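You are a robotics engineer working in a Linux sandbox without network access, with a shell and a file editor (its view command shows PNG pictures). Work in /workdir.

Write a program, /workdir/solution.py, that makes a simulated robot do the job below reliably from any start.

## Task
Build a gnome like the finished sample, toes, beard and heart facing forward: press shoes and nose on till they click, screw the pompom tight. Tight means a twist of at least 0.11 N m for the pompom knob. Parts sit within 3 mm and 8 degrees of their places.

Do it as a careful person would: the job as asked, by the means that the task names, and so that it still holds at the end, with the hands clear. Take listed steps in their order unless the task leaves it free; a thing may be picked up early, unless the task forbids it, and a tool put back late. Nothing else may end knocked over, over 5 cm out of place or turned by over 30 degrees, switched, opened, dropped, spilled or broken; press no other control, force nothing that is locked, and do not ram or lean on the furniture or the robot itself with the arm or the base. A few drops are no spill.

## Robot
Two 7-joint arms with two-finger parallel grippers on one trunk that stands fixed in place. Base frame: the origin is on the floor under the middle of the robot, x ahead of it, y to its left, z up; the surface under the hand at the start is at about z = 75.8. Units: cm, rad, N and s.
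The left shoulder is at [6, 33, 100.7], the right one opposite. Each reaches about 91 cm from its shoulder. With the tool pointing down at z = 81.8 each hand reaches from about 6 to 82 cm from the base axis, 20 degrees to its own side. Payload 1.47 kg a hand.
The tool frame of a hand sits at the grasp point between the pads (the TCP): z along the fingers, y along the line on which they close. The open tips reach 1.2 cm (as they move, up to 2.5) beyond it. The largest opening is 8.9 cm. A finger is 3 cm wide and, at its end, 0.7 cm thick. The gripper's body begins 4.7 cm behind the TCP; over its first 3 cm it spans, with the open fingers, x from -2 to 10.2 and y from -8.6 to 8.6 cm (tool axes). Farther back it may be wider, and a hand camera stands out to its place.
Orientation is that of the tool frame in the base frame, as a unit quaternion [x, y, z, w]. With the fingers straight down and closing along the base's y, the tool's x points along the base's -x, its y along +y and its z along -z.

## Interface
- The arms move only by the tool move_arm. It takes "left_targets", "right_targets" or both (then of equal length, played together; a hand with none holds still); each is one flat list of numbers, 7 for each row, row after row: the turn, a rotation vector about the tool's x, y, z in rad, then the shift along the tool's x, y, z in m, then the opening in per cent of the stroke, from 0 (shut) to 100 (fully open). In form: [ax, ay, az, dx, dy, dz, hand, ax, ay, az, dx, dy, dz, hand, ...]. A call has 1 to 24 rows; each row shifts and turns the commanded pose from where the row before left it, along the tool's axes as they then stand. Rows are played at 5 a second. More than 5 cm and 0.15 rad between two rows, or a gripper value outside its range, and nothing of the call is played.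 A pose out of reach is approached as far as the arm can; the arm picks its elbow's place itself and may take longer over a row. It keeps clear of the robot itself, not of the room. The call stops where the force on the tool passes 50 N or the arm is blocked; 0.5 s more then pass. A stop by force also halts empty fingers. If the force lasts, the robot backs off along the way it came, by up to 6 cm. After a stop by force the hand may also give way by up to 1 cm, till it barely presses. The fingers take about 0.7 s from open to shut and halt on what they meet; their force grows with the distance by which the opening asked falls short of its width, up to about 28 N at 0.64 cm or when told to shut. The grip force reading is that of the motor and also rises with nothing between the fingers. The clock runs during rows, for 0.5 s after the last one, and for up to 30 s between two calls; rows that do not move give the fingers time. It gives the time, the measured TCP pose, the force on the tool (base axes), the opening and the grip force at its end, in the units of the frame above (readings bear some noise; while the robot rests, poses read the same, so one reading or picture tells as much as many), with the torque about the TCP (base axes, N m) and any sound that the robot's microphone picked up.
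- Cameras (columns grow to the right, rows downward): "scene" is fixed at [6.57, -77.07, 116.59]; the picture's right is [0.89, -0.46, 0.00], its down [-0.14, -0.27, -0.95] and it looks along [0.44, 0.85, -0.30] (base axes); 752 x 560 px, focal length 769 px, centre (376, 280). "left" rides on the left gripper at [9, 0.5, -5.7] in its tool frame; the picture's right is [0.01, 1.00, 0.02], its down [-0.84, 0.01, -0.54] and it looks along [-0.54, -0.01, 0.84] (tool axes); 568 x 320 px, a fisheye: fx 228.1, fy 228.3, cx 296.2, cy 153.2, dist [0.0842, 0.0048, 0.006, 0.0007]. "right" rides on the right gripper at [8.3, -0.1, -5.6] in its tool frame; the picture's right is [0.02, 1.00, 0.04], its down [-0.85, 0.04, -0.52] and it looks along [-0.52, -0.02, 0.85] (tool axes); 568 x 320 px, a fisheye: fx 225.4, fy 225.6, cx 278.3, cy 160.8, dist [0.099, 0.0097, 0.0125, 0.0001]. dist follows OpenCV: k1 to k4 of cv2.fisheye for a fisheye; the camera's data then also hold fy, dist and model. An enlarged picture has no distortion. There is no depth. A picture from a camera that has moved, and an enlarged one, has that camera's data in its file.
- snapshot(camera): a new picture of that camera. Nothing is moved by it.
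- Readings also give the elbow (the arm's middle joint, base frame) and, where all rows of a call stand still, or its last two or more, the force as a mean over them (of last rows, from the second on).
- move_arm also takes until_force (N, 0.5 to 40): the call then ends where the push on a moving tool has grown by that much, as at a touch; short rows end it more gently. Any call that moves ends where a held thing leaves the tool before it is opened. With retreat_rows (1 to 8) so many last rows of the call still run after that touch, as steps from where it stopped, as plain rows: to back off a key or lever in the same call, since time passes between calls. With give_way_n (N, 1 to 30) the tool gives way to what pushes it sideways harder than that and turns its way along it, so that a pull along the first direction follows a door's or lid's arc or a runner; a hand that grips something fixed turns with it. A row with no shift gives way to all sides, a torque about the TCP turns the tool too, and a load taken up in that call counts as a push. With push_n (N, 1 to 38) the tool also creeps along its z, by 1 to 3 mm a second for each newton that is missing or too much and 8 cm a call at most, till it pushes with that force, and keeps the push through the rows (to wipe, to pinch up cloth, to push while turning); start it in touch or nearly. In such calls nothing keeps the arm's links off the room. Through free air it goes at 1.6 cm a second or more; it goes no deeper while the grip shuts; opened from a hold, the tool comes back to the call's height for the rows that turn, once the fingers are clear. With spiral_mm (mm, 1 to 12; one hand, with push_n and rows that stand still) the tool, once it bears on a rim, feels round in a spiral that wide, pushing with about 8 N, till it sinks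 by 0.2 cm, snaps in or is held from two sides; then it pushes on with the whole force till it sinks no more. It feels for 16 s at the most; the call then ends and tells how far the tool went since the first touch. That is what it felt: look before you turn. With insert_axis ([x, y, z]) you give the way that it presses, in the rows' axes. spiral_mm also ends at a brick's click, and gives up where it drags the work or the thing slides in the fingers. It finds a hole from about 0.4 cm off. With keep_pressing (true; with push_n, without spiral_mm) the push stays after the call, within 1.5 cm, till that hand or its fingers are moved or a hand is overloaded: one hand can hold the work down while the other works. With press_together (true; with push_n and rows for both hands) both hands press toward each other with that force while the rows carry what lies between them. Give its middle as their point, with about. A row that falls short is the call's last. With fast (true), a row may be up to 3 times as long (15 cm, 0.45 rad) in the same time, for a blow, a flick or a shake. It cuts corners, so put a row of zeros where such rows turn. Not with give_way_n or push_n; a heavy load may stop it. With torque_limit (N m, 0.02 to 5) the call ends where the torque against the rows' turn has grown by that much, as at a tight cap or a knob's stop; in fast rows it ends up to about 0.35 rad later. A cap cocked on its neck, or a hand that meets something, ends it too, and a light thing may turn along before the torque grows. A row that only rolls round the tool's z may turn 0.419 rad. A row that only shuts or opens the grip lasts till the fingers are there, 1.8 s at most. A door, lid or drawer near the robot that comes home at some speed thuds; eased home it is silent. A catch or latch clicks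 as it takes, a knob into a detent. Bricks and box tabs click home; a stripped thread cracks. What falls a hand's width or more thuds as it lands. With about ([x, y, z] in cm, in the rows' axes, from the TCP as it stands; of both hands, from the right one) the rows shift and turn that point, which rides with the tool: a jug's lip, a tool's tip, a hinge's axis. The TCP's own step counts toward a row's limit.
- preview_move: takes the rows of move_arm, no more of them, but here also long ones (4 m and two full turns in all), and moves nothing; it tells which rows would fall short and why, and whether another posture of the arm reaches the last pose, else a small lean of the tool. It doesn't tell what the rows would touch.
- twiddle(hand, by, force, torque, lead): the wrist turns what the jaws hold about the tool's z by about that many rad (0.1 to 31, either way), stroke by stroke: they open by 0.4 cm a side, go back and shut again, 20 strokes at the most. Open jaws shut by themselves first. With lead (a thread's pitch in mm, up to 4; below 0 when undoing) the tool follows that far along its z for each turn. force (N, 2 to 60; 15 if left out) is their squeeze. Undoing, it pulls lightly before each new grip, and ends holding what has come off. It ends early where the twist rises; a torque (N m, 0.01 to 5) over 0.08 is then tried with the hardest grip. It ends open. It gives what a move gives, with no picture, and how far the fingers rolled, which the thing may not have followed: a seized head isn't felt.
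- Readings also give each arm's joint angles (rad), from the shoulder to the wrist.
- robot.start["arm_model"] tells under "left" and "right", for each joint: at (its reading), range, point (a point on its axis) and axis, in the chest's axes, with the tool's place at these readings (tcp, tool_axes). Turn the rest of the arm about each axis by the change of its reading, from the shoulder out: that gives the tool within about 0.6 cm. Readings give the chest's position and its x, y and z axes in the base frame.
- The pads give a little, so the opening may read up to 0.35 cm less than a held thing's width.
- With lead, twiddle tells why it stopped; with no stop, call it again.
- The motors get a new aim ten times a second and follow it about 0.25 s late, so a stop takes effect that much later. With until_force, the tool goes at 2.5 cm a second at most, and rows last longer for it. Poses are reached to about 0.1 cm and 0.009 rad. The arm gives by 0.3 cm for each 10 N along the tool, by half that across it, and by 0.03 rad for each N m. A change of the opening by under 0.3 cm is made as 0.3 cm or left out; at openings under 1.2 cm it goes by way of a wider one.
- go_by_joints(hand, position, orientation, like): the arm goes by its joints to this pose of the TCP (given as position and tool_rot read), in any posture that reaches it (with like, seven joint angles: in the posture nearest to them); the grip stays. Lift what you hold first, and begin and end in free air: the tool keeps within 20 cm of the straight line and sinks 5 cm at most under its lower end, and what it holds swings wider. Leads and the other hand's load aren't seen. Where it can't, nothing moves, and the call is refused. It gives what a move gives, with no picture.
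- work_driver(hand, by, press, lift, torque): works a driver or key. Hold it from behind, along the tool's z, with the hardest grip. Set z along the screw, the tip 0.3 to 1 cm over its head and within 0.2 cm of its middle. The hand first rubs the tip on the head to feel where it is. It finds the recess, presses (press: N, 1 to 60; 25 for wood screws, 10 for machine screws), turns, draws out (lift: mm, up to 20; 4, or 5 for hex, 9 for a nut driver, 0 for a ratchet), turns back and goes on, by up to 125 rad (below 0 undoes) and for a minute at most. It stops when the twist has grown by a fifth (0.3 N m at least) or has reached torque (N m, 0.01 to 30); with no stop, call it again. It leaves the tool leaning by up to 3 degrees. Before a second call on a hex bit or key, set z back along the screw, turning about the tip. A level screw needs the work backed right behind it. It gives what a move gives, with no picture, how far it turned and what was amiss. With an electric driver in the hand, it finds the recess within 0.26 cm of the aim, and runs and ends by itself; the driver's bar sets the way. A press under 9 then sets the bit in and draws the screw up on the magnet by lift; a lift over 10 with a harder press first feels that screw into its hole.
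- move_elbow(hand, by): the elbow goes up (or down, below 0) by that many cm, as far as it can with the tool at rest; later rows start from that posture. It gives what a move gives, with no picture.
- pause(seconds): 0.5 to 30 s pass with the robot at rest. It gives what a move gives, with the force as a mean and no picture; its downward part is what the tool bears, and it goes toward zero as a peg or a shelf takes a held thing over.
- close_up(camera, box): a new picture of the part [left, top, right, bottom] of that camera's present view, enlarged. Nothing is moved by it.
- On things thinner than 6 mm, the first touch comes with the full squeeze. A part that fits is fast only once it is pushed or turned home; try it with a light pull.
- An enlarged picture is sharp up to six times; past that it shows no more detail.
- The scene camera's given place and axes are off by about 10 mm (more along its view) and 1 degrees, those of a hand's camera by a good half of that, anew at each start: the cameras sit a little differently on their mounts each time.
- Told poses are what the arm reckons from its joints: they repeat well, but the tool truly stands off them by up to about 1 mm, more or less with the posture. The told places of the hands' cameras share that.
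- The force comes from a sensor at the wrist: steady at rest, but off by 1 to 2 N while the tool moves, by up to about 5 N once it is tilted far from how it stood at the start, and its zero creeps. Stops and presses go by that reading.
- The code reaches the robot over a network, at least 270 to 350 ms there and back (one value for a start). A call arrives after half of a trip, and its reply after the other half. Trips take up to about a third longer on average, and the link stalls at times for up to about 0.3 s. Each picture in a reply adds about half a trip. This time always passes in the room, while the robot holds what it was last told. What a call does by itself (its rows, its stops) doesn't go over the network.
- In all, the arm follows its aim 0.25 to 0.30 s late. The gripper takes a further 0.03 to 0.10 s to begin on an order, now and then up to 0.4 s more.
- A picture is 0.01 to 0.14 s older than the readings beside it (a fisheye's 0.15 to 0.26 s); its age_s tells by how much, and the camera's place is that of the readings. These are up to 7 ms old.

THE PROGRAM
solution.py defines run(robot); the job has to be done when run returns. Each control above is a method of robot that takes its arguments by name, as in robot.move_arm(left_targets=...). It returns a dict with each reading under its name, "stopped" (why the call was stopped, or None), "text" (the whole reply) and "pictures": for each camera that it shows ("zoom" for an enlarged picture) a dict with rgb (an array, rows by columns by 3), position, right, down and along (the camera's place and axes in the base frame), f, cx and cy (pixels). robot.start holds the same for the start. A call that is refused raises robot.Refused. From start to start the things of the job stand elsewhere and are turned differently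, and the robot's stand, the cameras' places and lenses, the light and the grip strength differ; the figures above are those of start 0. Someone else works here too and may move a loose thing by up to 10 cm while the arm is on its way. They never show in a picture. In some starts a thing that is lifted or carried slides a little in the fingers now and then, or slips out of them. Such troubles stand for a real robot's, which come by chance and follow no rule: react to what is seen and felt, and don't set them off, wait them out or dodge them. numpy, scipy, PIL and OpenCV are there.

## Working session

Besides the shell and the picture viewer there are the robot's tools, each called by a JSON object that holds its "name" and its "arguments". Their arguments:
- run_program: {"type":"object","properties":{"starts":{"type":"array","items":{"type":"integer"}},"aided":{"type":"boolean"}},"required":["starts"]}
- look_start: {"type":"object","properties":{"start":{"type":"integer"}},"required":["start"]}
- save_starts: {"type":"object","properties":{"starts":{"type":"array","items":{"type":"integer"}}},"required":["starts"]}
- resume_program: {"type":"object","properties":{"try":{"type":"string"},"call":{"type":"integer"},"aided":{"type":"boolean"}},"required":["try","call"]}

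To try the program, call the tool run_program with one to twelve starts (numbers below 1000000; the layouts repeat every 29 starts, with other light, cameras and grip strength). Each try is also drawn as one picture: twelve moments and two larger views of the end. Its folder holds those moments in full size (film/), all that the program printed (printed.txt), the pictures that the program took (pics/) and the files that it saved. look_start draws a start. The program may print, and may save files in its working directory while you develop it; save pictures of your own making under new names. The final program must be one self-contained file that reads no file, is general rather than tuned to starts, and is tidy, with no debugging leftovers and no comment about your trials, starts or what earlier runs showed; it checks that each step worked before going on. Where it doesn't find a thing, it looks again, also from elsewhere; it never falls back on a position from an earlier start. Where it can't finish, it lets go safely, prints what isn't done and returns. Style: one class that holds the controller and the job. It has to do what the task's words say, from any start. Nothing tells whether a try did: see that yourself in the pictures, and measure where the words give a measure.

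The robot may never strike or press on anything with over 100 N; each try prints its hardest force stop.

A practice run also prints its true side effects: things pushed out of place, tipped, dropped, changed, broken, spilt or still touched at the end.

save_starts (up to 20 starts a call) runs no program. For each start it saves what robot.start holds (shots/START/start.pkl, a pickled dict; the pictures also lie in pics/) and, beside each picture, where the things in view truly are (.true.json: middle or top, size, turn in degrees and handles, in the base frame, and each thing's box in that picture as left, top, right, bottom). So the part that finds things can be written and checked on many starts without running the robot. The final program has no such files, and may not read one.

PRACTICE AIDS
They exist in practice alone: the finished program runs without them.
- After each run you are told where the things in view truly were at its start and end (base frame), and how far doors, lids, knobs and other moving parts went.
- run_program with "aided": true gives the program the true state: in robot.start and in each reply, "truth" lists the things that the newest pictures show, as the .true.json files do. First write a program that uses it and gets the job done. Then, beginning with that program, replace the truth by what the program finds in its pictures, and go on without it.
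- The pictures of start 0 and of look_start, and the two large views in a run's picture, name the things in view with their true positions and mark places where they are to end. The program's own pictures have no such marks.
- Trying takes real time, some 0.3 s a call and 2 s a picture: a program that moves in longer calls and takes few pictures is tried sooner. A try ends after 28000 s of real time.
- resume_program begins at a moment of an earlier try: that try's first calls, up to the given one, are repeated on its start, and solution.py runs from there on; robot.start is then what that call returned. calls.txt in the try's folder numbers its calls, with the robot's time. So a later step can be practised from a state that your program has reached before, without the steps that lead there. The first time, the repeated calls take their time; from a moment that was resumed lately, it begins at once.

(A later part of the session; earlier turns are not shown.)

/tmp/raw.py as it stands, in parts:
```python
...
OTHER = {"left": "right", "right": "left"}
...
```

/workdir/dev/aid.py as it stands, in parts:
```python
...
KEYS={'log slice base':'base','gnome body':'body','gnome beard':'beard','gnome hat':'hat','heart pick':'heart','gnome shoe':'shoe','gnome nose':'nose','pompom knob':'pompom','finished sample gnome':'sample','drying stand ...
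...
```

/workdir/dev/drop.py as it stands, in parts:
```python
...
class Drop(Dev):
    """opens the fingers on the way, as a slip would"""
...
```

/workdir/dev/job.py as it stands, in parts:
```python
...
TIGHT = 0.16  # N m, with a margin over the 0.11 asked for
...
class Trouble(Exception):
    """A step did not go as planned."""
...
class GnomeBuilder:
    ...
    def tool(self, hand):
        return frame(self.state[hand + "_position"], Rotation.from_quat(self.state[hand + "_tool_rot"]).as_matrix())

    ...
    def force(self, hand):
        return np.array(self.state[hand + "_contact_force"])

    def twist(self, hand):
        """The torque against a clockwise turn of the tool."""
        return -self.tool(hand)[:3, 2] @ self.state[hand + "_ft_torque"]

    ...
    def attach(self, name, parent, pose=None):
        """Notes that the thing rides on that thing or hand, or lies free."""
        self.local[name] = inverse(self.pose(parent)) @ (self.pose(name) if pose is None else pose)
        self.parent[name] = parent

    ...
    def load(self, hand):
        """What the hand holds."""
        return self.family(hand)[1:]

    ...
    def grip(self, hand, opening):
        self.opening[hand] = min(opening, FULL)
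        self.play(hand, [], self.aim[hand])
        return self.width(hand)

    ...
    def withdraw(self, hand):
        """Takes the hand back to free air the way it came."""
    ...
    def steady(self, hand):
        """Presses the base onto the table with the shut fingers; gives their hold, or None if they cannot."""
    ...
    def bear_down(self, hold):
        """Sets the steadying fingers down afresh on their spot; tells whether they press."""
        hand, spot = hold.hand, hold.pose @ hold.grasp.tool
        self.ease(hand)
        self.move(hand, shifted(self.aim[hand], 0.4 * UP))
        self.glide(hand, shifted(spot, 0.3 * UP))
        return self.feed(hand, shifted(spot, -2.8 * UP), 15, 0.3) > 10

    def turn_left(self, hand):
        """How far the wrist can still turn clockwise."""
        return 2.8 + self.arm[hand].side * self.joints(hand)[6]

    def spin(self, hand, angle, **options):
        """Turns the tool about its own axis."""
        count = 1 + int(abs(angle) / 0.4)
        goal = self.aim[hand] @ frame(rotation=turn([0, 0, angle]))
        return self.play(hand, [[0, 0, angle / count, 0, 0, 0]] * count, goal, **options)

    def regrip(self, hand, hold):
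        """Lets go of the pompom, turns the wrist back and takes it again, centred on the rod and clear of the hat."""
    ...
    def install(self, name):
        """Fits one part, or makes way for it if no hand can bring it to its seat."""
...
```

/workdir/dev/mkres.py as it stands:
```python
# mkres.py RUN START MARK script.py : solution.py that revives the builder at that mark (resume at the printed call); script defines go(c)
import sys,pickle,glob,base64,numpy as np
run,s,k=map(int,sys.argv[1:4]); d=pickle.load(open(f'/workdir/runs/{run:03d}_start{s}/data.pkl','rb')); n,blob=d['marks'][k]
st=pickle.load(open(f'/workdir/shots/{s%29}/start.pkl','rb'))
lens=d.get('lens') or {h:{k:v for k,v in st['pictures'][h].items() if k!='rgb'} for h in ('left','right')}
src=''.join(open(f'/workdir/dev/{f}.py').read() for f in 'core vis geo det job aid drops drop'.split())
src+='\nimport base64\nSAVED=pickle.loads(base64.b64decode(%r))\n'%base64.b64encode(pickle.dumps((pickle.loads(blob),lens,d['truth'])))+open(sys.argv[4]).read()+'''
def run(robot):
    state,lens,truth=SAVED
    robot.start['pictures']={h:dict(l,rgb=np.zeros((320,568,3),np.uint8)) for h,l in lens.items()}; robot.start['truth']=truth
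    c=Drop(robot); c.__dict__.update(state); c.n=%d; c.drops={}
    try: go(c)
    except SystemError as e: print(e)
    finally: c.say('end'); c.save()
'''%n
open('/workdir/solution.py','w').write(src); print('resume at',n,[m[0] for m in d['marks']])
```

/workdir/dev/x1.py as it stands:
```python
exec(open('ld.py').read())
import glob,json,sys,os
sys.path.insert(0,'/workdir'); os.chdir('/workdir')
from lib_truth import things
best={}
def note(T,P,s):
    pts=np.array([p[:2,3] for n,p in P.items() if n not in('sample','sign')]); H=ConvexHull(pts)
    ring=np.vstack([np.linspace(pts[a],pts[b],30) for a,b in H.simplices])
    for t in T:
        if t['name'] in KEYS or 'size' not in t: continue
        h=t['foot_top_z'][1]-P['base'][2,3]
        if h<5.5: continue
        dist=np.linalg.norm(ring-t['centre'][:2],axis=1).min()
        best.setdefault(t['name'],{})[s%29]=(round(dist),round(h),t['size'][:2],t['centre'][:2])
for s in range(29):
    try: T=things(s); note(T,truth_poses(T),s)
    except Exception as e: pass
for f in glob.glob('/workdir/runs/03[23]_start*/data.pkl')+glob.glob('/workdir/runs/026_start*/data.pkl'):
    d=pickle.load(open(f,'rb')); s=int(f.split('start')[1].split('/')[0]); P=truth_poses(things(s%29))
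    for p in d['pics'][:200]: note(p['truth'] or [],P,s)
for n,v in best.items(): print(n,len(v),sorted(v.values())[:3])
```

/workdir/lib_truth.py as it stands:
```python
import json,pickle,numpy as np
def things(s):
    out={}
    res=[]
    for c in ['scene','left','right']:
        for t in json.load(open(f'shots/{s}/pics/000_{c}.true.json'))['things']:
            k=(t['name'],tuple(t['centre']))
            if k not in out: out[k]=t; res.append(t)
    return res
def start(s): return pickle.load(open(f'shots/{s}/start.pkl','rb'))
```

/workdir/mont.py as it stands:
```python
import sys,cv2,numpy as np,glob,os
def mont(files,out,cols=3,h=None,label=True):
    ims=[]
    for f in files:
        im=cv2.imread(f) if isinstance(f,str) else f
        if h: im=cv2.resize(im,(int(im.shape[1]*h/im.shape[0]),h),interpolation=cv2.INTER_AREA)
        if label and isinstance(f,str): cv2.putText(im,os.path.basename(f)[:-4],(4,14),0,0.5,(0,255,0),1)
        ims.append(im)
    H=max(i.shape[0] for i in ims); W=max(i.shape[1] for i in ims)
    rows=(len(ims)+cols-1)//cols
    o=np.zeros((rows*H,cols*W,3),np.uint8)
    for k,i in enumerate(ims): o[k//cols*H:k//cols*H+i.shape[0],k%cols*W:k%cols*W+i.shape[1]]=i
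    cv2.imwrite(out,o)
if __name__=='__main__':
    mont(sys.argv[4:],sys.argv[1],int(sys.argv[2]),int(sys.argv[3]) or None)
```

```bash
cd /workdir/dev; cat geo.py; cat ld.py
```

```text
# ---- room and grasps

FULL = 8.88  # the widest opening
TABLE = 75.8  # a first guess, till the cameras have measured it
MAT = 0.3  # the cutting mat's thickness
NOWHERE = np.eye(4)
ROUGH_HAND = np.array([(0, 0, -1, 3.5), (0, 4, -6, 4.5), (0, -4, -6, 4.5), (0, 0, -12, 6), (9, 0, -8, 2.5), (0, 3.5, -1, 3), (0, -3.5, -1, 3)])

def box_balls(box):
    """Balls (x, y, z, radius) that fill a rounded box."""
    radius = box[6] + min(box[3:6].min(), 0.5)
    spans = [np.linspace(-half, half, 1 + int(np.ceil(2 * half / max(1.2 * radius, 0.6) - 1e-6))) for half in box[3:6] + box[6] - radius]
    centres = np.stack(np.meshgrid(*spans), -1).reshape(-1, 3) + box[:3]
    return np.c_[centres, np.full(len(centres), radius)]

@lru_cache
def hand_balls(opening):
    """The hand as balls in the tool frame: its body, and its fingers."""
    filled = [box_balls(box) for box in hand_boxes(opening)]
    return [np.vstack([filled[k] for k in boxes]) for boxes in ((0, 1, 2, 3, 4, 5, 9, 13), (6, 7, 8, 10, 11, 12))]

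def place_balls(tools, balls):
    """The balls, given in the tool frame, at each tool pose."""
    centres = balls[:, :3] @ tools[:, :3, :3].transpose(0, 2, 1) + tools[:, None, :3, 3]
    return np.concatenate([centres, np.broadcast_to(balls[:, 3:], centres.shape[:2] + (1,))], 2)

def room(balls, tree, floor=-np.inf):
    """The least gap from each set of balls to the tree's points and to the floor."""
    gap = np.minimum(tree.query(balls[..., :3], distance_upper_bound=11)[0], balls[..., 2] - floor)
    return (gap - balls[..., 3]).min(-1, initial=9)

def thinned(points, spacing):
    """One of the points from each cell of that size."""
    return points[np.unique(np.floor(points / spacing), axis=0, return_index=True)[1]]

def skin(pieces):
    """Points all over the surface of the pieces."""
    triangles = np.vstack([piece.points[ConvexHull(piece.points).simplices] for piece in pieces])
    shares = np.array([(a, b, 8 - a - b) for a in range(9) for b in range(9 - a)]) / 8
    return thinned((shares @ triangles).reshape(-1, 3), 0.4)

SLICE = turned((7.2, 0), (7.2, 2.15))
BULK = {"heart": [block((0, 0, 9.9), np.array((0.7, 0.25, 1.3)))], "base": [SLICE], "sample": [SLICE, turned((6.5, 2.2), (4, 11.5))]}
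SKINS = {name: skin(shape + BULK.get(name, [])) for name, shape in SHAPES.items()}
MIDDLES = {name: (points.min(0) + points.max(0)) / 2 for name, points in SKINS.items()}

def lying_poses(name, balance, headings):
    """The poses in which the part, balanced at that point, can come to rest after tipping toward these headings."""
    planes = ConvexHull(np.vstack([piece.points for piece in SHAPES[name]]) - balance).equations
    downs = np.array([pointing(heading, tilt)[:, 2] for tilt in (0, 180, *range(45, 180, 15)) for heading in headings])
    for _ in range(3):
        faces = planes[(downs @ (planes[:, :3] / -planes[:, 3:]).T).argmax(1)]
        downs = faces[:, :3]
    poses = []
    for *down, depth in faces:
        if all(pose[2, :3] @ down > -0.98 for pose in poses):
            rotation = turn([0, np.arccos(np.clip(-down[2], -1, 1)), 0]) @ turn([0, 0, -np.arctan2(down[1], down[0])])
            poses.append(frame(-depth * UP - rotation @ balance, rotation))
    return poses

LYING = {"shoe": lying_poses("shoe", (0.5, 0, 0.85), (90, 270)), "beard": lying_poses("beard", (0.6, 0, 0.8), range(0, 360, 30)),
         "nose": lying_poses("nose", (0, 0, 0.9), [0]), "pompom": lying_poses("pompom", (0, 0, 1.3), [0]),
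         "body": lying_poses("body", (0, 0, 3.3), [0]), "hat": lying_poses("hat", (0, 0, 3.1), [0]), "heart": [frame((0, 0, 0.6), ALONG_X)]}

Grasp = namedtuple("Grasp", "tool width cost spare", defaults=[1.8])

def pinch(width, height, lowest, heading, tilt, cost=0.0, ahead=0.0, at=np.eye(4)):
    """A grasp across a part's z axis at that height, with the fingertips no lower than `lowest`."""
    sin, cos = abs(np.sin(rad(tilt))), np.cos(rad(tilt))
    depth = (height - lowest - (1.5 - ahead * np.sign(tilt)) * sin + 0.45 * (sin + cos - 1)) / cos
    rotation = pointing(heading, tilt)
    return Grasp(at @ frame(height * UP - rotation @ [ahead, 0, fingertip(width) - depth], rotation), width, cost)

def stick_grasp(tilt):
    """The corners of the fingers on the heart's stick, so that it can be stood up."""
    rotation = pointing(180, tilt)
    corner = rotation @ [-1.05, 0, fingertip(0.6) - 0.45]
    return Grasp(frame([0, 0, 6.6] - corner, rotation), 0.6, abs(tilt - 45) / 60)

def rolling_grasps(width, centre, depth, headings):
    """Grasps from all round closing lines through that point, which lies that deep between the pads."""
    return [Grasp(frame(centre, pointing(heading, tilt)) @ frame((ahead, 0, depth - fingertip(width))), width, abs(ahead) / 3)
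            for heading, tilt, ahead in product(headings, range(0, 360, 12), (-0.9, 0, 0.9))]

def level_grasps(name, pose):
    """Grasps from above with a level closing line, in whatever pose the part lies."""
    points, grasps = carry(pose, np.vstack([piece.points for piece in SHAPES[name][:2]])), []
    for heading in range(0, 360, 15):
        across = points @ yawed(heading)[:, 1]
        near, far = (points[np.abs(across - end) < 0.04].mean(0) for end in (across.min(), across.max()))
        askew = np.arccos(min(unit(far - near) @ yawed(heading)[:, 1], 1))
        width = round(5 * np.ptp(across)) / 5
        grasps += [Grasp(inverse(pose) @ grasp.tool, width, grasp.cost + 0.5 + 5 * askew)
                   for grasp in rolling_grasps(width, (near + far) / 2, 0.5, [heading])
                   if grasp.tool[2, 2] < -0.6 and width < 7]
    return grasps

GRASPS = {
    "shoe": [pinch(2.5, 1.1, 0.3, 180 + off, tilt, abs(tilt - 5) / 40, 0.005 * tilt - 0.1) for off in (-7, 7) for tilt in (0, 7, 14, 21)]
            + [pinch(2.5, 1.1, 0.3, off, tilt, 0.5 + abs(tilt) / 40, 0.1) for off in (-7, 7) for tilt in (0, -7, -14)],
    "nose": [pinch(2.2, 0.9, 0.3, 0, tilt, abs(tilt) / 25, 0.03 * tilt) for tilt in (0, 12, -12, 24, -24)],
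    "pompom": [pinch(3.0, 1.3, 0.4, 0, 0)],
    "body": [pinch(5.6, 3.9, 2.3, 0, tilt, abs(tilt - 42) / 50, -0.3) for tilt in (38, 42, 46, 50)],
    "hat": [pinch(4.2, 4.8, 4.2, 0, tilt, abs(tilt) / 20) for tilt in (0, 10, -10)],
    "beard": [pinch(5.6, 1.7, 0.6, back + off, tilt, abs(tilt - 42) / 50 + abs(off) / 100, -0.3)
              for back in (0, 180) for off in (0, 15, -15, 30, -30) for tilt in (38, 42, 46)],
    "heart": [stick_grasp(tilt) for tilt in (45, 35, 55)],
}
LAYING_GRASPS = [pinch(5.6, 1.5, 0.55, heading, tilt, abs(tilt) / 100) for heading, tilt in ((0, -28), (0, -44), (180, 0), (180, 14), (180, 28))]
ROD_GRASPS = [pinch(0.8, 18.5, 17.5, heading, tilt, abs(tilt) / 50, 0.02 * tilt) for heading in range(0, 360, 30) for tilt in (15, -15, 35, -35)]
TURNING_GRASPS = [Grasp(frame((4, 0, 1.4), pointing(180, tilt)) @ frame((0.95 - tilt / 130, 0, 0.45 - fingertip(2.2))),
                        2.2, abs(tilt - 45) / 60) for tilt in (20, 32, 45, 60)]
SHIFTING_GRASPS = {
    "shoe": [pinch(2.5, 1.1, 0.3, heading, tilt, abs(tilt) / 50, 0.02 * tilt) for heading, tilt in ((0, 14), (0, 28), (180, -14), (180, -28))]
            + [pinch(3.8, 1.1, 0.35, heading, tilt, 0.8 + abs(tilt) / 50, 0.03 * tilt, frame((0.65, 0, 0)))
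               for heading in (90, 270) for tilt in (0, 12, -12, 24, -24)],
    "pompom": [pinch(3.0, 1.3, 0.4, 0, tilt, abs(tilt) / 50, 0.025 * tilt) for tilt in (15, -15, 30, -30)],
    "hat": [pinch(4.2, 4.8, 3.9, 0, tilt, abs(tilt) / 20, 0.025 * tilt) for tilt in (25, -25)],
    "body": [pinch(5.6, 4.9, 3.6, 0, tilt, abs(tilt) / 50) for tilt in (0, 20, -20)],
    "beard": [pinch(5.6, 1.5, 0.55, heading, tilt, abs(tilt) / 50) for heading in (0, 180) for tilt in (0, 12, -12, 24, -24)],
    "heart": [pinch(0.6, 0.6, 0.25, heading, tilt, (7.5 - along) ** 2 / 20 + abs(tilt) / 40, 0.03 * tilt, frame((0.6, 0, along), ALONG_X.T))
              for heading, tilt, along in product((0, 180), (0, 35, -35), (6.5, 4.5, 3, 1.5))],
}
ROLLING_GRASPS = {
    "shoe": rolling_grasps(3.8, (0.65, 0, 0.7), 0.5, (90, 270)),
    "nose": rolling_grasps(2.2, (0, 0, 0.9), 0.5, [0]),
    "pompom": rolling_grasps(3.0, (0, 0, 1.3), 0.6, [0]),
    "body": rolling_grasps(5.6, (0, 0, 3.3), 1.2, [0]),
    "hat": rolling_grasps(5.8, (0, 0, 1.1), 0.8, [0]),
    "beard": rolling_grasps(5.6, (0, 0, 1.6), 0.8, [back + off for back in (0, 180) for off in (0, 20, -20, 40, -40)]),
}
STEADYING_GRASPS = [pinch(0.0, 2.8, 2.8, heading, tilt, abs(abs(tilt) - 30) / 50, 1.2 * np.sign(tilt), frame((5.4, 0, 0)))
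                    for heading in range(0, 360, 45) for tilt in (30, -30, -45) if tilt * np.cos(rad(heading)) < 1]

def kind(name):
    """The name without the number that tells the shoes apart."""
    return name.rstrip("12")

def alike(name, pose):
    """The poses in which the part looks the same."""
    count = SYMMETRY[kind(name)]
    return np.array([pose @ frame(rotation=yawed(360 * k / count)) for k in range(count)])

def penalty(margin, enough):
    """A cost that grows as the margin shrinks below enough, and is infinite without any."""
    return np.where(margin > 0, np.maximum(1 - margin / enough, 0) ** 2, np.inf)

def raised(height, axis=UP):
    """The way along the axis by that much."""
    return lambda tools: shifted(tools, height * axis)

def backed(length, rise=0):
    """The way back along the fingers, and up."""
    return lambda tools: shifted(tools, rise * UP) @ frame((0, 0, -length))

import sys,pickle,glob; sys.path.insert(0,'/workdir')
exec(compile(''.join(open(f'/workdir/dev/{f}.py').read() for f in 'core vis geo det job aid'.split()),'/workdir/solution.py','exec'))
from mont import mont
def load(run,start='*'):
    d=pickle.load(open(glob.glob(f'/workdir/runs/{int(run):03d}_start{start}/data.pkl')[0],'rb'))
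    for p in d['pics']:
        pose=p['pose'] if p['fixed'] or p['hand'] not in d['fix'] else p['pose']@d['fix'][p['hand']]
        p['view']=View(cv2.imdecode(p['jpg'],1)[...,::-1].copy(),pose,p['f'],p['centre'],[b for h in HANDS for b in hand_blockers(p['tool'][h],p['width'][h])[6*(h==p['hand']):]]+[ball_blocker(b) for b in p.get('balls',[])])
    return d
def show(ims,out='a',cols=4,h=None,labels=None):
    o=[]
    for k,im in enumerate(ims):
        im=np.ascontiguousarray(im[...,::-1]).copy()
        if labels is not None: cv2.putText(im,str(labels[k]),(4,22),0,0.7,(0,255,0),2)
        o.append(im)
    mont(o,f'/workdir/pics/{out}.png',cols,h)
def bright(im,gain): return (255*(im/255.)**(1/gain)).astype(np.uint8)
def showp(P,idx,out='a',cols=4,h=None,gain=1):
    show([bright(P[i]['view'].rgb,gain) for i in idx],out,cols,h,[f"{i} {P[i]['tag']}" for i in idx])
def rect(view,o,a,b,ra,rb,ppc=30,grid=1.0,gain=1.0):
    u=np.arange(ra[0],ra[1],1/ppc); v=np.arange(rb[1],rb[0],-1/ppc)
    X=np.array(o)+u[None,:,None]*np.array(a)+v[:,None,None]*np.array(b)
    uv=project(view,X).astype(np.float32)
    im=bright(cv2.remap(view.rgb,uv[...,0],uv[...,1],cv2.INTER_CUBIC),gain)
    if grid:
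        ov=im.copy()
        for k in np.arange(np.ceil(ra[0]/grid),ra[1]/grid):
            x=int(round((k*grid-ra[0])*ppc)); cv2.line(ov,(x,0),(x,len(v)),(0,255,255) if k else (255,0,0),1)
        for k in np.arange(np.ceil(rb[0]/grid),rb[1]/grid):
            y=int(round((rb[1]-k*grid)*ppc)); cv2.line(ov,(0,y),(len(u),y),(0,255,255) if k else (255,0,0),1)
        im=cv2.addWeighted(im,0.75,ov,0.25,0)
        st=max(1,int(np.ceil(34/(ppc*grid))))
        for k in np.arange(np.ceil(ra[0]/grid),ra[1]/grid):
            if k%st==0: cv2.putText(im,'%g'%round(k*grid,2),(int((k*grid-ra[0])*ppc)-6,len(v)-4),0,0.4,(255,255,0),1)
        for k in np.arange(np.ceil(rb[0]/grid),rb[1]/grid):
            if k%st==0: cv2.putText(im,'%g'%round(k*grid,2),(0,int((rb[1]-k*grid)*ppc)+4),0,0.4,(255,255,0),1)
    return im
def fit_case(d,k):
    """shape and covered views of logged fit k"""
    f=d['fits'][k]; P=f['poses']; back=inverse(P[f['name']])
    shape=[moved(p,back@P[n]) for n in f['family'] for p in SHAPES[kind(n)]]
    oth=[moved(p,P[n]) for n in P if n not in f['family'] and not np.allclose(P[n],NOWHERE) for p in SHAPES[kind(n)]+BULK.get(n,[])]
    oth+=[moved(p,P['heart']) for p in BULK['heart']]
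    V=[d['pics'][i]['view'] for i in f['idx']]
    return f,shape,[v._replace(covers=v.covers+oth,pose=e) for v,e in zip(V,f.get('eyes',[v.pose for v in V]))]
def drawn(view,shape,poses,gain=1.5):
    im=bright(view.rgb,gain).copy()
    for pose,col in zip(poses,[(0,255,0),(255,0,255),(0,255,255)]):
        for p in project(view,seen_outline(view,[moved(q,pose) for q in shape],0.12)[0]):
            cv2.circle(im,tuple(np.rint(p*16).astype(int).tolist()),16,col,-1,cv2.LINE_AA,4)
    return im
def showf(d,ks,out='a',cols=4,h=None,gain=1.5):
    ims,lab=[],[]
    for k in ks:
        f,shape,views=fit_case(d,k)
        for v,i in zip(views,f['idx']): ims.append(drawn(v,shape,[f['fit'][0]],gain)); lab.append(f"f{k} {d['pics'][i]['tag']}")
    show(ims,out,cols,h,lab)
def calls(d,a,b):
    for n,c,arg,r in d['log']:
        if a<=n<=b:
            h=arg.get('hand') or ('left' if 'left_targets' in arg else 'right'); R=Rotation.from_quat(r[h+'_tool_rot']).as_matrix()
            print(n,'t%.0f'%r['t'],c[:4],h[0],np.array(r[h+'_position']),'z',R[:,2].round(2),'F',r[h+'_contact_force'],'w',r[h+'_grip_width'],r[h+'_grasp_force'],r.get('heard') or '',(r['stopped'] or '')[:50])
def story(d,names,tol=0.25,ytol=2.5):
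    """changes of the true places over the pictures"""
    last={}
    for p in d['pics']:
        o=''
        for t in p['truth'] or []:
            k=KEYS.get(t['name'])
            if k in names and 'size' in t:
                if k not in last or np.linalg.norm(np.subtract(t['centre'],last[k]['centre']))>tol or abs((t['yaw']-last[k]['yaw']+180)%360-180)>ytol:
                    last[k]=t; o+=' %s%s %.0f'%(k,t['centre'],t['yaw'])
        if o: print(p['tag'],o)
def revive(run,s,k):
    """a builder in the state of mark k"""
    import os; d=load(run,s); n,blob=d['marks'][k]; st=pickle.load(open(f'/workdir/shots/{s%29}/start.pkl','rb'))
    r=[r for m,c,a,r in d['log'] if m<=n][-1]; st['chest position']=r['chest position']
    class R: start=st
    c=GnomeBuilder(R); c.state=r; c.__dict__.update(pickle.loads(blob)); return c,d
def misses(d,k,gain=1.2,size=800):
    f,shape,views=fit_case(d,k); dbg={}; fit=fit_pose(shape,f['fit'][0],views,[.002]*3+[.02]*3+[.01],None,f['fit'][1],dbg); i=0; ims=[]
    for v,(P,N) in zip(views,dbg['keep']):
        z=size/568; im=cv2.resize(bright(v.rgb,gain),None,fx=z,fy=z)
        for p,g,t in zip(project(v,P),dbg['good'][i:],dbg['top'][i:]):
            cv2.circle(im,tuple(np.rint(((p+.5)*z-.5)*16).astype(int).tolist()),14,(0,255,0) if g else (255,0,0) if t>4 else (0,80,255),-1,cv2.LINE_AA,4)
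        i+=len(P); ims.append(im)
    return ims
```

```bash
cd /workdir/dev; cat > x_common.py <<'EOF'
def peek(c,tag=''):
    r=c.robot.snapshot(camera='scene'); c.n+=1; T={KEYS.get(t['name']):t for t in r.get('truth') or [] if 'size' in t}
    b=T.get('base')
    if b: print(tag,'t%.0f'%r['t'] if 't' in r else '','base',b['centre'][:2],b['yaw'],*['%s %.0f'%(k,(T[k]['yaw']-b['yaw']+p/2)%p-p/2) for k,p in (('beard',360),('heart',180)) if k in T])
    else: print(tag,'base unseen',list(T))
EOF
cat x_common.py > x1.py; cat >> x1.py <<'EOF'
def screw(self, give):
    hand, firm, hold = give.hand, 0, None
    self.attach("pompom", "base")
    try:
        self.grip(hand, 4.3)
        zero = self.twist(hand)
        peek(self,'begin')
        for stroke in range(14):
            if stroke == 6:
                self.grip(hand, 4.3)
                hold = self.steady(OTHER[hand])
                peek(self,'steadied')
            push = 3
            self.regrip(hand, hold)
            s=self.spin(hand, self.turn_left(hand) - 0.9, rest=0, push_n=push, torque_limit=0.08)
            peek(self,'stroke %d %s z %.2f F %s'%(stroke,s,self.tool(hand)[2,3],self.force(OTHER[hand])))
            if s:
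                if hold:
                    self.bear_down(hold)
                for _ in range(10):
                    self.spin(hand, 0.07, rest=0, **{} if hold else {"push_n": push})
                    firm += self.twist(hand) - zero >= TIGHT
                    if firm == 2:
                        return
        raise Trouble("the pompom does not get tight")
    finally:
        self.grip(hand, 4.3)
        self.exit[hand] = give.way(self.aim[hand])
        self.withdraw(hand)
        peek(self,'end')
def go(c):
    Drop.screw=screw
    c.install('pompom'); print(c.done, c.faults)
EOF
python - <<'EOF'
import pickle
for run,s in ((43,447),(43,437)):
    d=pickle.load(open(f'/workdir/runs/{run:03d}_start{s}/data.pkl','rb')); print(s,[m[0] for m in d['marks']])
EOF
grep "==" ../runs/043_start447/log.txt; ls ../runs | grep -E "385|389"
```

```text
447 [101, 187, 301, 362, 426, 540, 626, 707, 754, 814, 1060]
437 [99, 211, 282, 357, 424, 570, 641, 757, 824]
#101 t157 == shoe1
#187 t310 == shoe2
#301 t487 == shoe2
#362 t595 == body
#426 t700 == nose
#540 t897 == beard
#626 t1034 == heart
#707 t1150 == heart
#754 t1236 == hat
#814 t1339 == pompom
#1060 t1704 == heart
038_start385
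038_start389
```

```bash
cd /workdir/dev; python mkres.py 43 447 9 x1.py
```

```text
resume at 814 [101, 187, 301, 362, 426, 540, 626, 707, 754, 814, 1060]
```

{"name": "resume_program", "arguments": {"try": "043_start447", "call": 814, "aided": true}}

```text
start 447: the program ran to its end; ended at 1670 s after 223 calls; force stops 0; side effects: none; picture: runs/044_start447/film.png
truly, at the start (base frame, cm): log slice base middle [56.0, -4.2, 86.2], turned 98.0 degrees; gnome body middle [54.3, -33.4, 78.8], turned 150.0 degrees; gnome beard middle [52.1, 18.4, 81.4], turned -64.0 degrees; gnome hat middle [64.8, -39.0, 79.9], turned -8.0 degrees; heart pick middle [43.7, 14.9, 76.1], turned -5.0 degrees; gnome shoe middle [40.9, 0.7, 76.6], turned 13.0 degrees; gnome shoe middle [58.7, -18.2, 76.6], turned -95.0 degrees; gnome nose middle [37.8, 11.1, 76.5], turned -102.0 degrees; pompom knob middle [52.8, -15.6, 76.9], turned -30.0 degrees; drying stand middle [53.3, 16.2, 79.6], turned -64.0 degrees; finished sample gnome middle [47.3, 32.5, 87.0], turned -74.0 degrees; sample sign middle [37.1, 27.8, 77.5], turned -58.0 degrees; pliers middle [63.4, 22.0, 76.6], turned 103.0 degrees; loose rose head middle [73.2, -22.8, 77.7], turned -70.0 degrees; loose rose head middle [73.2, -12.2, 77.7], turned -96.0 degrees; hot glue stick middle [71.2, 11.7, 76.3], turned 111.0 degrees
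truly, at the end (base frame, cm): log slice base middle [56.7, -4.3, 86.2], turned -17.0 degrees; gnome body middle [56.7, -4.2, 81.0], turned 104.0 degrees; gnome beard middle [56.6, -4.7, 83.4], turned -19.0 degrees; gnome hat middle [56.8, -4.2, 91.3], turned -16.0 degrees; heart pick middle [62.0, -6.9, 82.1], turned -10.0 degrees; gnome shoe middle [53.2, -8.6, 78.8], turned -17.0 degrees; gnome shoe middle [57.1, -9.8, 78.8], turned -17.0 degrees; gnome nose middle [55.5, -8.0, 85.8], turned 161.0 degrees; pompom knob middle [56.7, -4.2, 97.1], turned -154.0 degrees; finished sample gnome middle [47.3, 32.5, 87.0], turned -74.0 degrees; heat tool switch middle [46.6, 59.3, 81.0], slid to -0.0 (shut 0.0, open 1.3); sample sign middle [37.1, 27.8, 77.5], turned -58.0 degrees; craft heat tool middle [45.1, 56.8, 78.2], turned -120.0 degrees
truly, parts that move: heat tool switch slides from 0 (shut) to 13 (open) mm: -0 at the start, -0 to -0 on the way, -0 at the end
begin  base [56.1, -4.2] 98.0 beard 0 heart 2
stroke 0 False z 98.63 F [ 0.3  0.1 -0.1]  base [56.5, -4.2] 93.0 beard 0 heart 2
stroke 1 False z 98.57 F [ 0.4  0.  -0.2]  base [56.2, -4.2] 81.0 beard 0 heart 1
stroke 2 False z 98.66 F [ 0.5 -0.4  0.1]  base [56.6, -4.3] 72.0 beard 0 heart 1
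stroke 3 False z 98.71 F [ 0.8 -0.4  0. ]  base [56.2, -4.0] 45.0 beard 0 heart 3
stroke 4 False z 98.99 F [ 0.8 -0.3  0.1]  base [56.7, -4.5] 29.0 beard 0 heart 4
stroke 5 False z 98.47 F [ 0.7 -0.4  0. ]  base [56.0, -4.1] -9.0 beard -1 heart 8
steadied  base [55.9, -3.8] -9.0 beard -2 heart 7
stroke 6 True z 98.57 F [ 1.3  0.4 -0.2]  base [56.2, -3.8] -11.0 beard -2 heart 7
stroke 7 False z 98.78 F [-1.2 -1.8 14.6]  base [56.5, -4.3] -18.0 beard -1 heart 7
stroke 8 False z 98.67 F [-1.4 -2.1 14.1]  base [56.5, -4.3] -17.0 beard -1 heart 7
stroke 9 True z 98.52 F [ 0.3 -1.   0.3]  base [56.4, -4.1] -13.0 beard -2 heart 7
end  base [56.7, -4.3] -17.0 beard -2 heart 7
{'nose', 'pompom', 'shoe1', 'hat', 'body', 'shoe2', 'beard'} Counter({'heart': 2, 'shoe1': 0, 'shoe2': 0, 'body': 0, 'nose': 0, 'beard': 0, 'hat': 0, 'pompom': 0})
```

```bash
cd /workdir/dev
python - <<'EOF'
exec(open('ld.py').read())
d=load(43,447)
on=False
for n,c,a,r in d['log']:
    if 862<=n<=960:
        h=a.get('hand') or ('left' if 'left_targets' in a else 'right')
        print(n,'t%.1f'%r['t'],h[0],len(a.get(h+'_targets',[]))//7,'P' if 'push_n' in a else ' ','L',np.array(r['left_position']),r['left_contact_force'],r['left_grip_width'],'R',np.array(r['right_position']),r['right_contact_force'],r['right_grip_width'])
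EOF
```

```text
862 t1413.1 r 1   L [56.05 -4.27 99.24] [-1.4, 0.2, 0.2] 4.28 R [ 58.61 -10.08  80.96] [1.2, 0.1, -1.7] 0.0
863 t1414.2 r 1   L [56.05 -4.27 99.24] [-1.4, 0.3, 0.2] 4.28 R [ 58.64 -10.08  80.67] [1.2, 0.3, -1.6] 0.0
864 t1415.2 r 1   L [56.05 -4.27 99.24] [-1.4, 0.0, 0.1] 4.28 R [ 58.65 -10.11  80.49] [0.2, -0.5, 1.2] 0.0
865 t1416.3 r 1   L [56.04 -4.27 99.25] [-1.4, 0.1, 0.3] 4.28 R [ 58.65 -10.11  80.48] [-1.6, -1.2, 5.0] 0.0
866 t1417.3 r 1   L [56.03 -4.26 99.26] [-1.4, 0.3, 0.2] 4.28 R [ 58.65 -10.12  80.48] [-2.5, -1.0, 10.0] 0.0
867 t1418.4 r 1   L [56.01 -4.27 99.26] [-1.4, 0.1, 0.2] 4.28 R [ 58.69 -10.15  80.47] [-2.1, 1.1, 10.7] 0.0
868 t1419.5 r 1   L [56.01 -4.27 99.26] [-1.3, 0.3, 0.3] 4.28 R [ 58.81 -10.24  80.48] [-1.1, -1.6, 17.0] 0.0
869 t1420.5 l 1   L [56.01 -4.27 99.26] [-1.3, 0.2, 0.2] 4.28 R [ 58.83 -10.26  80.48] [-1.1, -3.2, 20.2] 0.0
870 t1423.0 l 8   L [55.98 -4.33 99.21] [-1.1, 0.0, 0.1] 4.28 R [ 58.86 -10.29  80.48] [-1.1, -3.5, 20.3] 0.0
871 t1424.1 l 1   L [56.16 -4.36 98.69] [-1.4, 0.2, 0.1] 4.28 R [ 58.86 -10.29  80.47] [-0.3, -2.0, 16.9] 0.0
872 t1425.4 r 2   L [56.19 -4.4  98.67] [-1.0, 0.1, 0.0] 4.28 R [ 58.89 -10.3   80.5 ] [0.9, 0.5, -0.4] 0.0
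873 t1426.6 r 2   L [56.19 -4.4  98.67] [-1.2, 0.2, 0.0] 4.28 R [ 58.86 -10.31  80.83] [1.0, 0.6, -1.6] 0.0
874 t1427.7 r 1   L [56.19 -4.4  98.67] [-1.1, 0.4, 0.0] 4.28 R [ 58.69 -10.2   81.27] [1.0, 0.1, -1.4] 0.0
875 t1428.7 r 1   L [56.19 -4.4  98.67] [-1.2, 0.3, 0.0] 4.28 R [ 58.67 -10.14  80.94] [1.2, 0.2, -1.6] 0.0
876 t1429.8 r 1   L [56.19 -4.4  98.66] [-1.2, 0.1, 0.2] 4.28 R [ 58.69 -10.13  80.7 ] [1.0, 0.5, -1.6] 0.0
877 t1430.9 r 1   L [56.19 -4.4  98.67] [-1.1, 0.3, 0.0] 4.28 R [ 58.69 -10.13  80.52] [0.7, -0.1, 0.2] 0.0
878 t1431.9 r 1   L [56.17 -4.4  98.68] [-1.2, 0.3, 0.1] 4.28 R [ 58.69 -10.14  80.51] [-1.9, -1.1, 6.9] 0.0
879 t1433.0 r 1   L [56.16 -4.4  98.68] [-1.1, 0.0, 0.1] 4.28 R [ 58.69 -10.14  80.51] [-2.4, -2.2, 10.3] 0.0
880 t1434.1 r 1   L [56.16 -4.4  98.69] [-1.1, 0.3, 0.2] 4.28 R [ 58.73 -10.17  80.5 ] [-2.1, -0.3, 12.2] 0.0
881 t1435.1 r 1   L [56.15 -4.4  98.69] [-1.4, 0.2, 0.1] 4.28 R [ 58.84 -10.23  80.49] [-1.0, -2.7, 18.7] 0.0
882 t1436.4 l 1   L [56.12 -4.4  98.72] [-1.0, -0.4, 1.8] 2.92 R [ 58.85 -10.24  80.49] [-1.4, -3.5, 21.0] 0.0
883 t1441.6 l 12 P L [56.16 -4.28 98.6 ] [-2.7, 3.2, 1.9] 2.92 R [ 58.84 -10.22  80.51] [-1.8, -2.3, 20.0] 0.0
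884 t1442.8 l 1   L [56.12 -4.42 98.5 ] [-1.2, 0.2, 0.4] 4.28 R [ 58.86 -10.23  80.49] [-1.1, -1.0, 16.3] 0.0
885 t1446.1 l 12   L [56.09 -4.41 98.53] [-1.3, -0.1, 0.2] 4.28 R [ 58.89 -10.29  80.45] [0.1, -3.6, 22.1] 0.0
886 t1447.2 l 1   L [56.19 -4.45 98.57] [-1.3, 0.2, 0.2] 4.28 R [ 58.9  -10.3   80.45] [0.1, -2.1, 17.5] 0.0
887 t1448.4 l 2   L [56.12 -4.43 98.67] [-1.1, 0.2, 0.1] 4.28 R [ 58.91 -10.31  80.45] [-0.2, -0.2, 14.5] 0.0
888 t1449.7 l 2   L [56.13 -4.35 98.69] [-1.1, 0.3, 0.1] 4.28 R [ 58.92 -10.32  80.45] [-0.3, -2.0, 18.0] 0.0
889 t1451.0 r 2   L [56.15 -4.37 98.68] [-1.2, 0.1, 0.0] 4.28 R [ 58.96 -10.35  80.49] [0.8, -0.5, 2.4] 0.0
890 t1452.2 r 2   L [56.16 -4.37 98.67] [-1.3, 0.2, 0.1] 4.28 R [ 58.92 -10.32  80.79] [1.1, 0.4, -1.5] 0.0
891 t1453.3 r 1   L [56.16 -4.37 98.68] [-1.0, 0.3, 0.2] 4.28 R [ 58.63 -10.12  81.24] [1.0, -0.2, -1.4] 0.0
892 t1454.3 r 1   L [56.16 -4.37 98.67] [-1.2, 0.3, 0.2] 4.28 R [ 58.69 -10.17  80.93] [1.2, 0.4, -1.4] 0.0
893 t1455.4 r 1   L [56.16 -4.37 98.67] [-1.1, 0.0, -0.1] 4.28 R [ 58.7  -10.17  80.71] [0.9, 0.1, -1.6] 0.0
894 t1456.5 r 1   L [56.15 -4.37 98.68] [-1.1, 0.0, 0.2] 4.28 R [ 58.68 -10.17  80.5 ] [0.0, -0.5, 0.4] 0.0
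895 t1457.5 r 1   L [56.14 -4.37 98.69] [-1.1, 0.3, 0.2] 4.28 R [ 58.68 -10.18  80.49] [-1.7, -1.9, 6.9] 0.0
896 t1458.6 r 1   L [56.13 -4.37 98.69] [-1.2, 0.3, 0.0] 4.28 R [ 58.68 -10.18  80.49] [-3.0, -2.7, 10.5] 0.0
897 t1459.7 r 1   L [56.12 -4.36 98.7 ] [-1.1, 0.3, -0.1] 4.28 R [ 58.73 -10.2   80.5 ] [-2.9, -1.3, 13.0] 0.0
898 t1460.7 r 1   L [56.12 -4.37 98.7 ] [-1.2, -0.1, 0.0] 4.28 R [ 58.81 -10.26  80.48] [-0.7, -3.0, 19.6] 0.0
899 t1462.2 l 1   L [56.13 -4.4  98.58] [-1.8, -2.7, -0.2] 2.92 R [ 58.82 -10.26  80.49] [-0.4, -2.1, 17.3] 0.0
900 t1466.8 l 12 P L [56.27 -4.25 98.54] [-3.3, 2.2, 2.6] 2.92 R [ 58.81 -10.22  80.5 ] [-1.0, -2.1, 18.9] 0.0
901 t1468.1 l 1   L [56.16 -4.36 98.36] [-1.3, 0.0, -0.3] 4.28 R [ 58.82 -10.23  80.48] [-0.1, -3.1, 20.3] 0.0
902 t1471.4 l 12   L [56.17 -4.39 98.36] [-1.3, 0.0, 0.1] 4.28 R [ 58.85 -10.27  80.48] [-0.5, -2.5, 17.5] 0.0
903 t1472.5 l 1   L [56.07 -4.46 98.48] [-1.6, 0.1, 0.1] 4.28 R [ 58.86 -10.28  80.48] [0.6, -1.8, 15.9] 0.0
904 t1473.7 l 2   L [56.17 -4.43 98.6 ] [-1.1, 0.4, 0.1] 4.28 R [ 58.86 -10.29  80.48] [-0.4, -2.5, 17.2] 0.0
905 t1475.0 l 2   L [56.13 -4.43 98.61] [-1.2, 0.2, -0.1] 4.28 R [ 58.86 -10.29  80.47] [-0.1, -1.9, 16.2] 0.0
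906 t1476.2 l 2   L [56.16 -4.34 98.65] [-1.4, 0.3, 0.1] 4.28 R [ 58.87 -10.3   80.47] [0.2, -1.3, 16.3] 0.0
907 t1477.5 r 2   L [56.2  -4.34 98.63] [-1.1, 0.4, -0.1] 4.28 R [ 58.91 -10.32  80.48] [0.4, -1.4, 3.6] 0.0
908 t1478.8 r 2   L [56.21 -4.35 98.63] [-1.3, 0.3, 0.1] 4.28 R [ 58.87 -10.32  80.78] [1.0, -0.3, -1.8] 0.0
909 t1479.8 r 1   L [56.21 -4.35 98.63] [-1.2, 0.1, 0.0] 4.28 R [ 58.7  -10.1   81.29] [0.9, 0.3, -1.2] 0.0
910 t1480.9 r 1   L [56.2  -4.35 98.63] [-1.1, 0.2, 0.2] 4.28 R [ 58.7  -10.12  80.95] [1.0, 0.2, -1.3] 0.0
911 t1482.0 r 1   L [56.21 -4.35 98.63] [-1.0, 0.3, 0.0] 4.28 R [ 58.71 -10.1   80.65] [0.8, 0.0, -1.1] 0.0
912 t1483.0 r 1   L [56.2  -4.35 98.63] [-1.0, 0.1, 0.2] 4.28 R [ 58.72 -10.15  80.48] [0.2, -0.3, 0.7] 0.0
913 t1484.1 r 1   L [56.19 -4.35 98.64] [-1.3, 0.1, 0.1] 4.28 R [ 58.72 -10.16  80.47] [-1.6, -1.1, 5.2] 0.0
914 t1485.1 r 1   L [56.18 -4.35 98.64] [-1.2, 0.1, 0.3] 4.28 R [ 58.71 -10.16  80.47] [-1.3, -1.2, 9.8] 0.0
915 t1486.2 r 1   L [56.18 -4.35 98.65] [-1.2, 0.1, 0.0] 4.28 R [ 58.74 -10.2   80.46] [-1.1, -0.6, 13.3] 0.0
916 t1487.2 r 1   L [56.16 -4.35 98.65] [-1.2, 0.3, 0.0] 4.28 R [ 58.82 -10.26  80.48] [-1.8, 0.0, 14.4] 0.0
917 t1489.0 l 1   L [56.2  -4.38 98.71] [-0.9, -2.0, 0.1] 2.88 R [ 58.84 -10.28  80.48] [-0.8, -3.7, 20.9] 0.0
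918 t1493.8 l 11 P L [56.28 -4.18 98.62] [-1.6, 2.3, 3.1] 2.88 R [ 58.83 -10.26  80.5 ] [-1.7, -2.1, 19.6] 0.0
919 t1495.0 l 1   L [56.21 -4.35 98.46] [-1.0, 0.1, -0.2] 4.28 R [ 58.85 -10.27  80.48] [-0.7, -1.8, 16.9] 0.0
920 t1498.3 l 12   L [56.24 -4.36 98.53] [-1.1, -0.1, 0.2] 4.28 R [ 58.9  -10.31  80.46] [-0.2, -1.8, 16.9] 0.0
921 t1499.4 l 1   L [56.05 -4.57 98.48] [-1.5, -0.1, 0.0] 4.28 R [ 58.92 -10.34  80.46] [0.8, -3.1, 18.2] 0.0
922 t1500.7 l 2   L [56.18 -4.38 98.65] [-1.3, 0.3, 0.2] 4.28 R [ 58.93 -10.36  80.46] [1.1, -2.2, 17.9] 0.0
923 t1501.9 r 2   L [56.2  -4.4  98.62] [-1.1, 0.3, 0.1] 4.28 R [ 58.99 -10.4   80.49] [1.0, -0.7, 2.3] 0.0
924 t1503.2 r 2   L [56.21 -4.4  98.62] [-1.0, 0.3, 0.2] 4.28 R [ 58.92 -10.4   80.79] [0.7, -0.1, -1.5] 0.0
925 t1504.2 r 1   L [56.21 -4.4  98.62] [-1.3, 0.3, 0.2] 4.28 R [ 58.73 -10.09  81.24] [1.2, 0.0, -1.8] 0.0
926 t1505.3 r 1   L [56.21 -4.4  98.62] [-1.1, 0.3, 0.2] 4.28 R [ 58.73 -10.12  80.99] [1.2, 0.1, -1.5] 0.0
927 t1506.4 r 1   L [56.21 -4.4  98.62] [-1.1, 0.2, 0.4] 4.28 R [ 58.71 -10.12  80.69] [0.8, 0.2, -1.5] 0.0
928 t1507.4 r 1   L [56.2  -4.4  98.62] [-1.2, 0.3, 0.3] 4.28 R [ 58.68 -10.14  80.5 ] [0.3, -0.6, 0.3] 0.0
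929 t1508.5 r 1   L [56.19 -4.4  98.63] [-1.1, 0.4, 0.1] 4.28 R [ 58.68 -10.14  80.49] [-1.5, -1.2, 5.0] 0.0
930 t1509.6 r 1   L [56.19 -4.4  98.63] [-1.2, 0.4, 0.2] 4.28 R [ 58.67 -10.15  80.49] [-1.0, -1.1, 9.4] 0.0
931 t1510.6 r 1   L [56.18 -4.4  98.64] [-1.1, 0.5, 0.2] 4.28 R [ 58.7  -10.16  80.48] [-3.9, -0.9, 13.2] 0.0
932 t1511.7 r 1   L [56.17 -4.4  98.65] [-1.2, 0.5, 0.0] 4.28 R [ 58.79 -10.23  80.47] [-1.3, -3.0, 20.0] 0.0
933 t1513.1 l 1   L [56.22 -4.36 98.69] [-1.4, 2.6, 0.3] 2.92 R [ 58.8  -10.23  80.49] [-1.4, -2.4, 18.7] 0.0
934 t1518.2 l 12 P L [56.25 -4.23 98.58] [0.2, 3.8, 2.5] 2.92 R [ 58.8  -10.23  80.49] [-1.2, -2.3, 18.3] 0.0
935 t1520.5 l 1   L [56.19 -4.18 98.61] [-1.0, 0.3, 0.0] 4.28 R [ 58.81 -10.24  80.47] [-1.3, -2.1, 18.5] 0.0
936 t1524.1 l 13   L [56.16 -4.39 98.39] [-1.1, 0.0, -0.5] 4.28 R [ 58.83 -10.26  80.47] [-1.3, -2.9, 19.7] 0.0
937 t1525.4 l 1   L [56.1  -4.54 98.48] [-1.1, 0.1, -0.2] 4.28 R [ 58.83 -10.27  80.47] [-0.1, -0.8, 14.7] 0.0
938 t1526.6 l 2   L [56.17 -4.43 98.68] [-1.0, 0.4, 0.0] 4.28 R [ 58.83 -10.27  80.47] [0.0, -1.4, 17.1] 0.0
939 t1527.9 l 2   L [56.15 -4.44 98.67] [-1.0, 0.2, 0.2] 4.28 R [ 58.83 -10.27  80.47] [-0.7, -3.5, 19.4] 0.0
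940 t1529.2 l 2   L [56.21 -4.32 98.67] [-1.3, 0.3, 0.0] 4.28 R [ 58.84 -10.28  80.47] [-0.1, -1.8, 17.8] 0.0
941 t1530.4 r 2   L [56.23 -4.33 98.65] [-1.5, 0.1, 0.2] 4.28 R [ 58.87 -10.28  80.49] [0.5, 0.5, 0.3] 0.0
942 t1531.7 r 2   L [56.24 -4.33 98.64] [-1.6, 0.0, 0.0] 4.28 R [ 58.86 -10.19  80.8 ] [1.5, 0.0, -1.4] 0.0
943 t1532.7 r 1   L [56.24 -4.33 98.64] [-1.5, 0.2, 0.1] 4.28 R [ 58.66 -10.1   81.29] [1.1, -0.2, -2.0] 0.0
944 t1533.8 r 1   L [56.24 -4.33 98.64] [-1.5, 0.1, 0.2] 4.28 R [ 58.66 -10.08  80.95] [1.3, -0.2, -1.6] 0.0
945 t1534.8 r 1   L [56.24 -4.33 98.64] [-1.4, -0.1, 0.1] 4.28 R [ 58.66 -10.09  80.65] [1.0, 0.0, -1.6] 0.0
946 t1535.9 r 1   L [56.23 -4.33 98.65] [-1.4, 0.0, 0.1] 4.28 R [ 58.67 -10.12  80.49] [0.0, -0.5, 0.8] 0.0
947 t1537.0 r 1   L [56.22 -4.33 98.66] [-1.6, 0.2, 0.0] 4.28 R [ 58.67 -10.13  80.48] [-2.7, -1.6, 7.4] 0.0
948 t1538.0 r 1   L [56.21 -4.33 98.66] [-1.5, 0.0, 0.2] 4.28 R [ 58.67 -10.13  80.48] [-2.2, -1.5, 12.0] 0.0
949 t1539.1 r 1   L [56.2  -4.33 98.67] [-1.4, 0.1, 0.0] 4.28 R [ 58.7  -10.14  80.47] [-3.7, -1.7, 13.9] 0.0
950 t1540.5 l 1   L [56.2  -4.29 98.68] [0.6, 0.5, 0.0] 2.92 R [ 58.8  -10.2   80.48] [0.1, -0.2, 13.1] 0.0
951 t1544.4 l 12 P L [56.22 -4.24 98.58] [-1.9, 2.1, 2.4] 2.92 R [ 58.79 -10.19  80.49] [0.5, -0.8, 13.5] 0.0
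952 t1545.7 l 1   L [56.22 -4.31 98.49] [-0.9, -0.1, -0.1] 4.28 R [ 58.83 -10.24  80.48] [1.2, -1.8, 14.5] 0.0
953 t1548.9 l 12   L [56.18 -4.31 98.44] [-1.0, 0.0, 0.1] 4.28 R [ 58.91 -10.35  80.49] [0.6, -3.2, 14.3] 0.0
954 t1550.0 l 1   L [56.21 -4.45 98.55] [-1.5, -0.3, 0.0] 4.28 R [ 58.92 -10.37  80.49] [1.1, -1.8, 11.0] 0.0
955 t1551.2 l 2   L [56.17 -4.45 98.58] [-1.3, -0.5, -0.1] 4.28 R [ 58.94 -10.4   80.49] [2.4, -3.6, 14.2] 0.0
956 t1552.5 l 2   L [56.15 -4.36 98.73] [-1.2, -0.4, 0.4] 4.28 R [ 58.95 -10.44  80.48] [1.0, -3.4, 11.2] 0.0
957 t1553.8 l 2   L [56.16 -4.36 98.62] [-0.9, -0.2, 0.2] 4.28 R [ 58.96 -10.46  80.48] [1.0, -3.8, 13.5] 0.0
958 t1555.0 r 2   L [56.18 -4.35 98.62] [-1.2, -0.3, 0.2] 4.28 R [ 59.   -10.48  80.48] [0.7, -0.8, 2.3] 0.0
959 t1556.3 r 2   L [56.19 -4.35 98.61] [-1.0, -0.2, 0.2] 4.28 R [ 58.98 -10.42  80.83] [1.1, -0.1, -1.2] 0.0
960 t1557.4 r 1   L [56.19 -4.35 98.61] [-1.1, -0.4, 0.4] 4.28 R [ 58.7  -10.13  81.2 ] [1.0, -0.1, -1.9] 0.0
```

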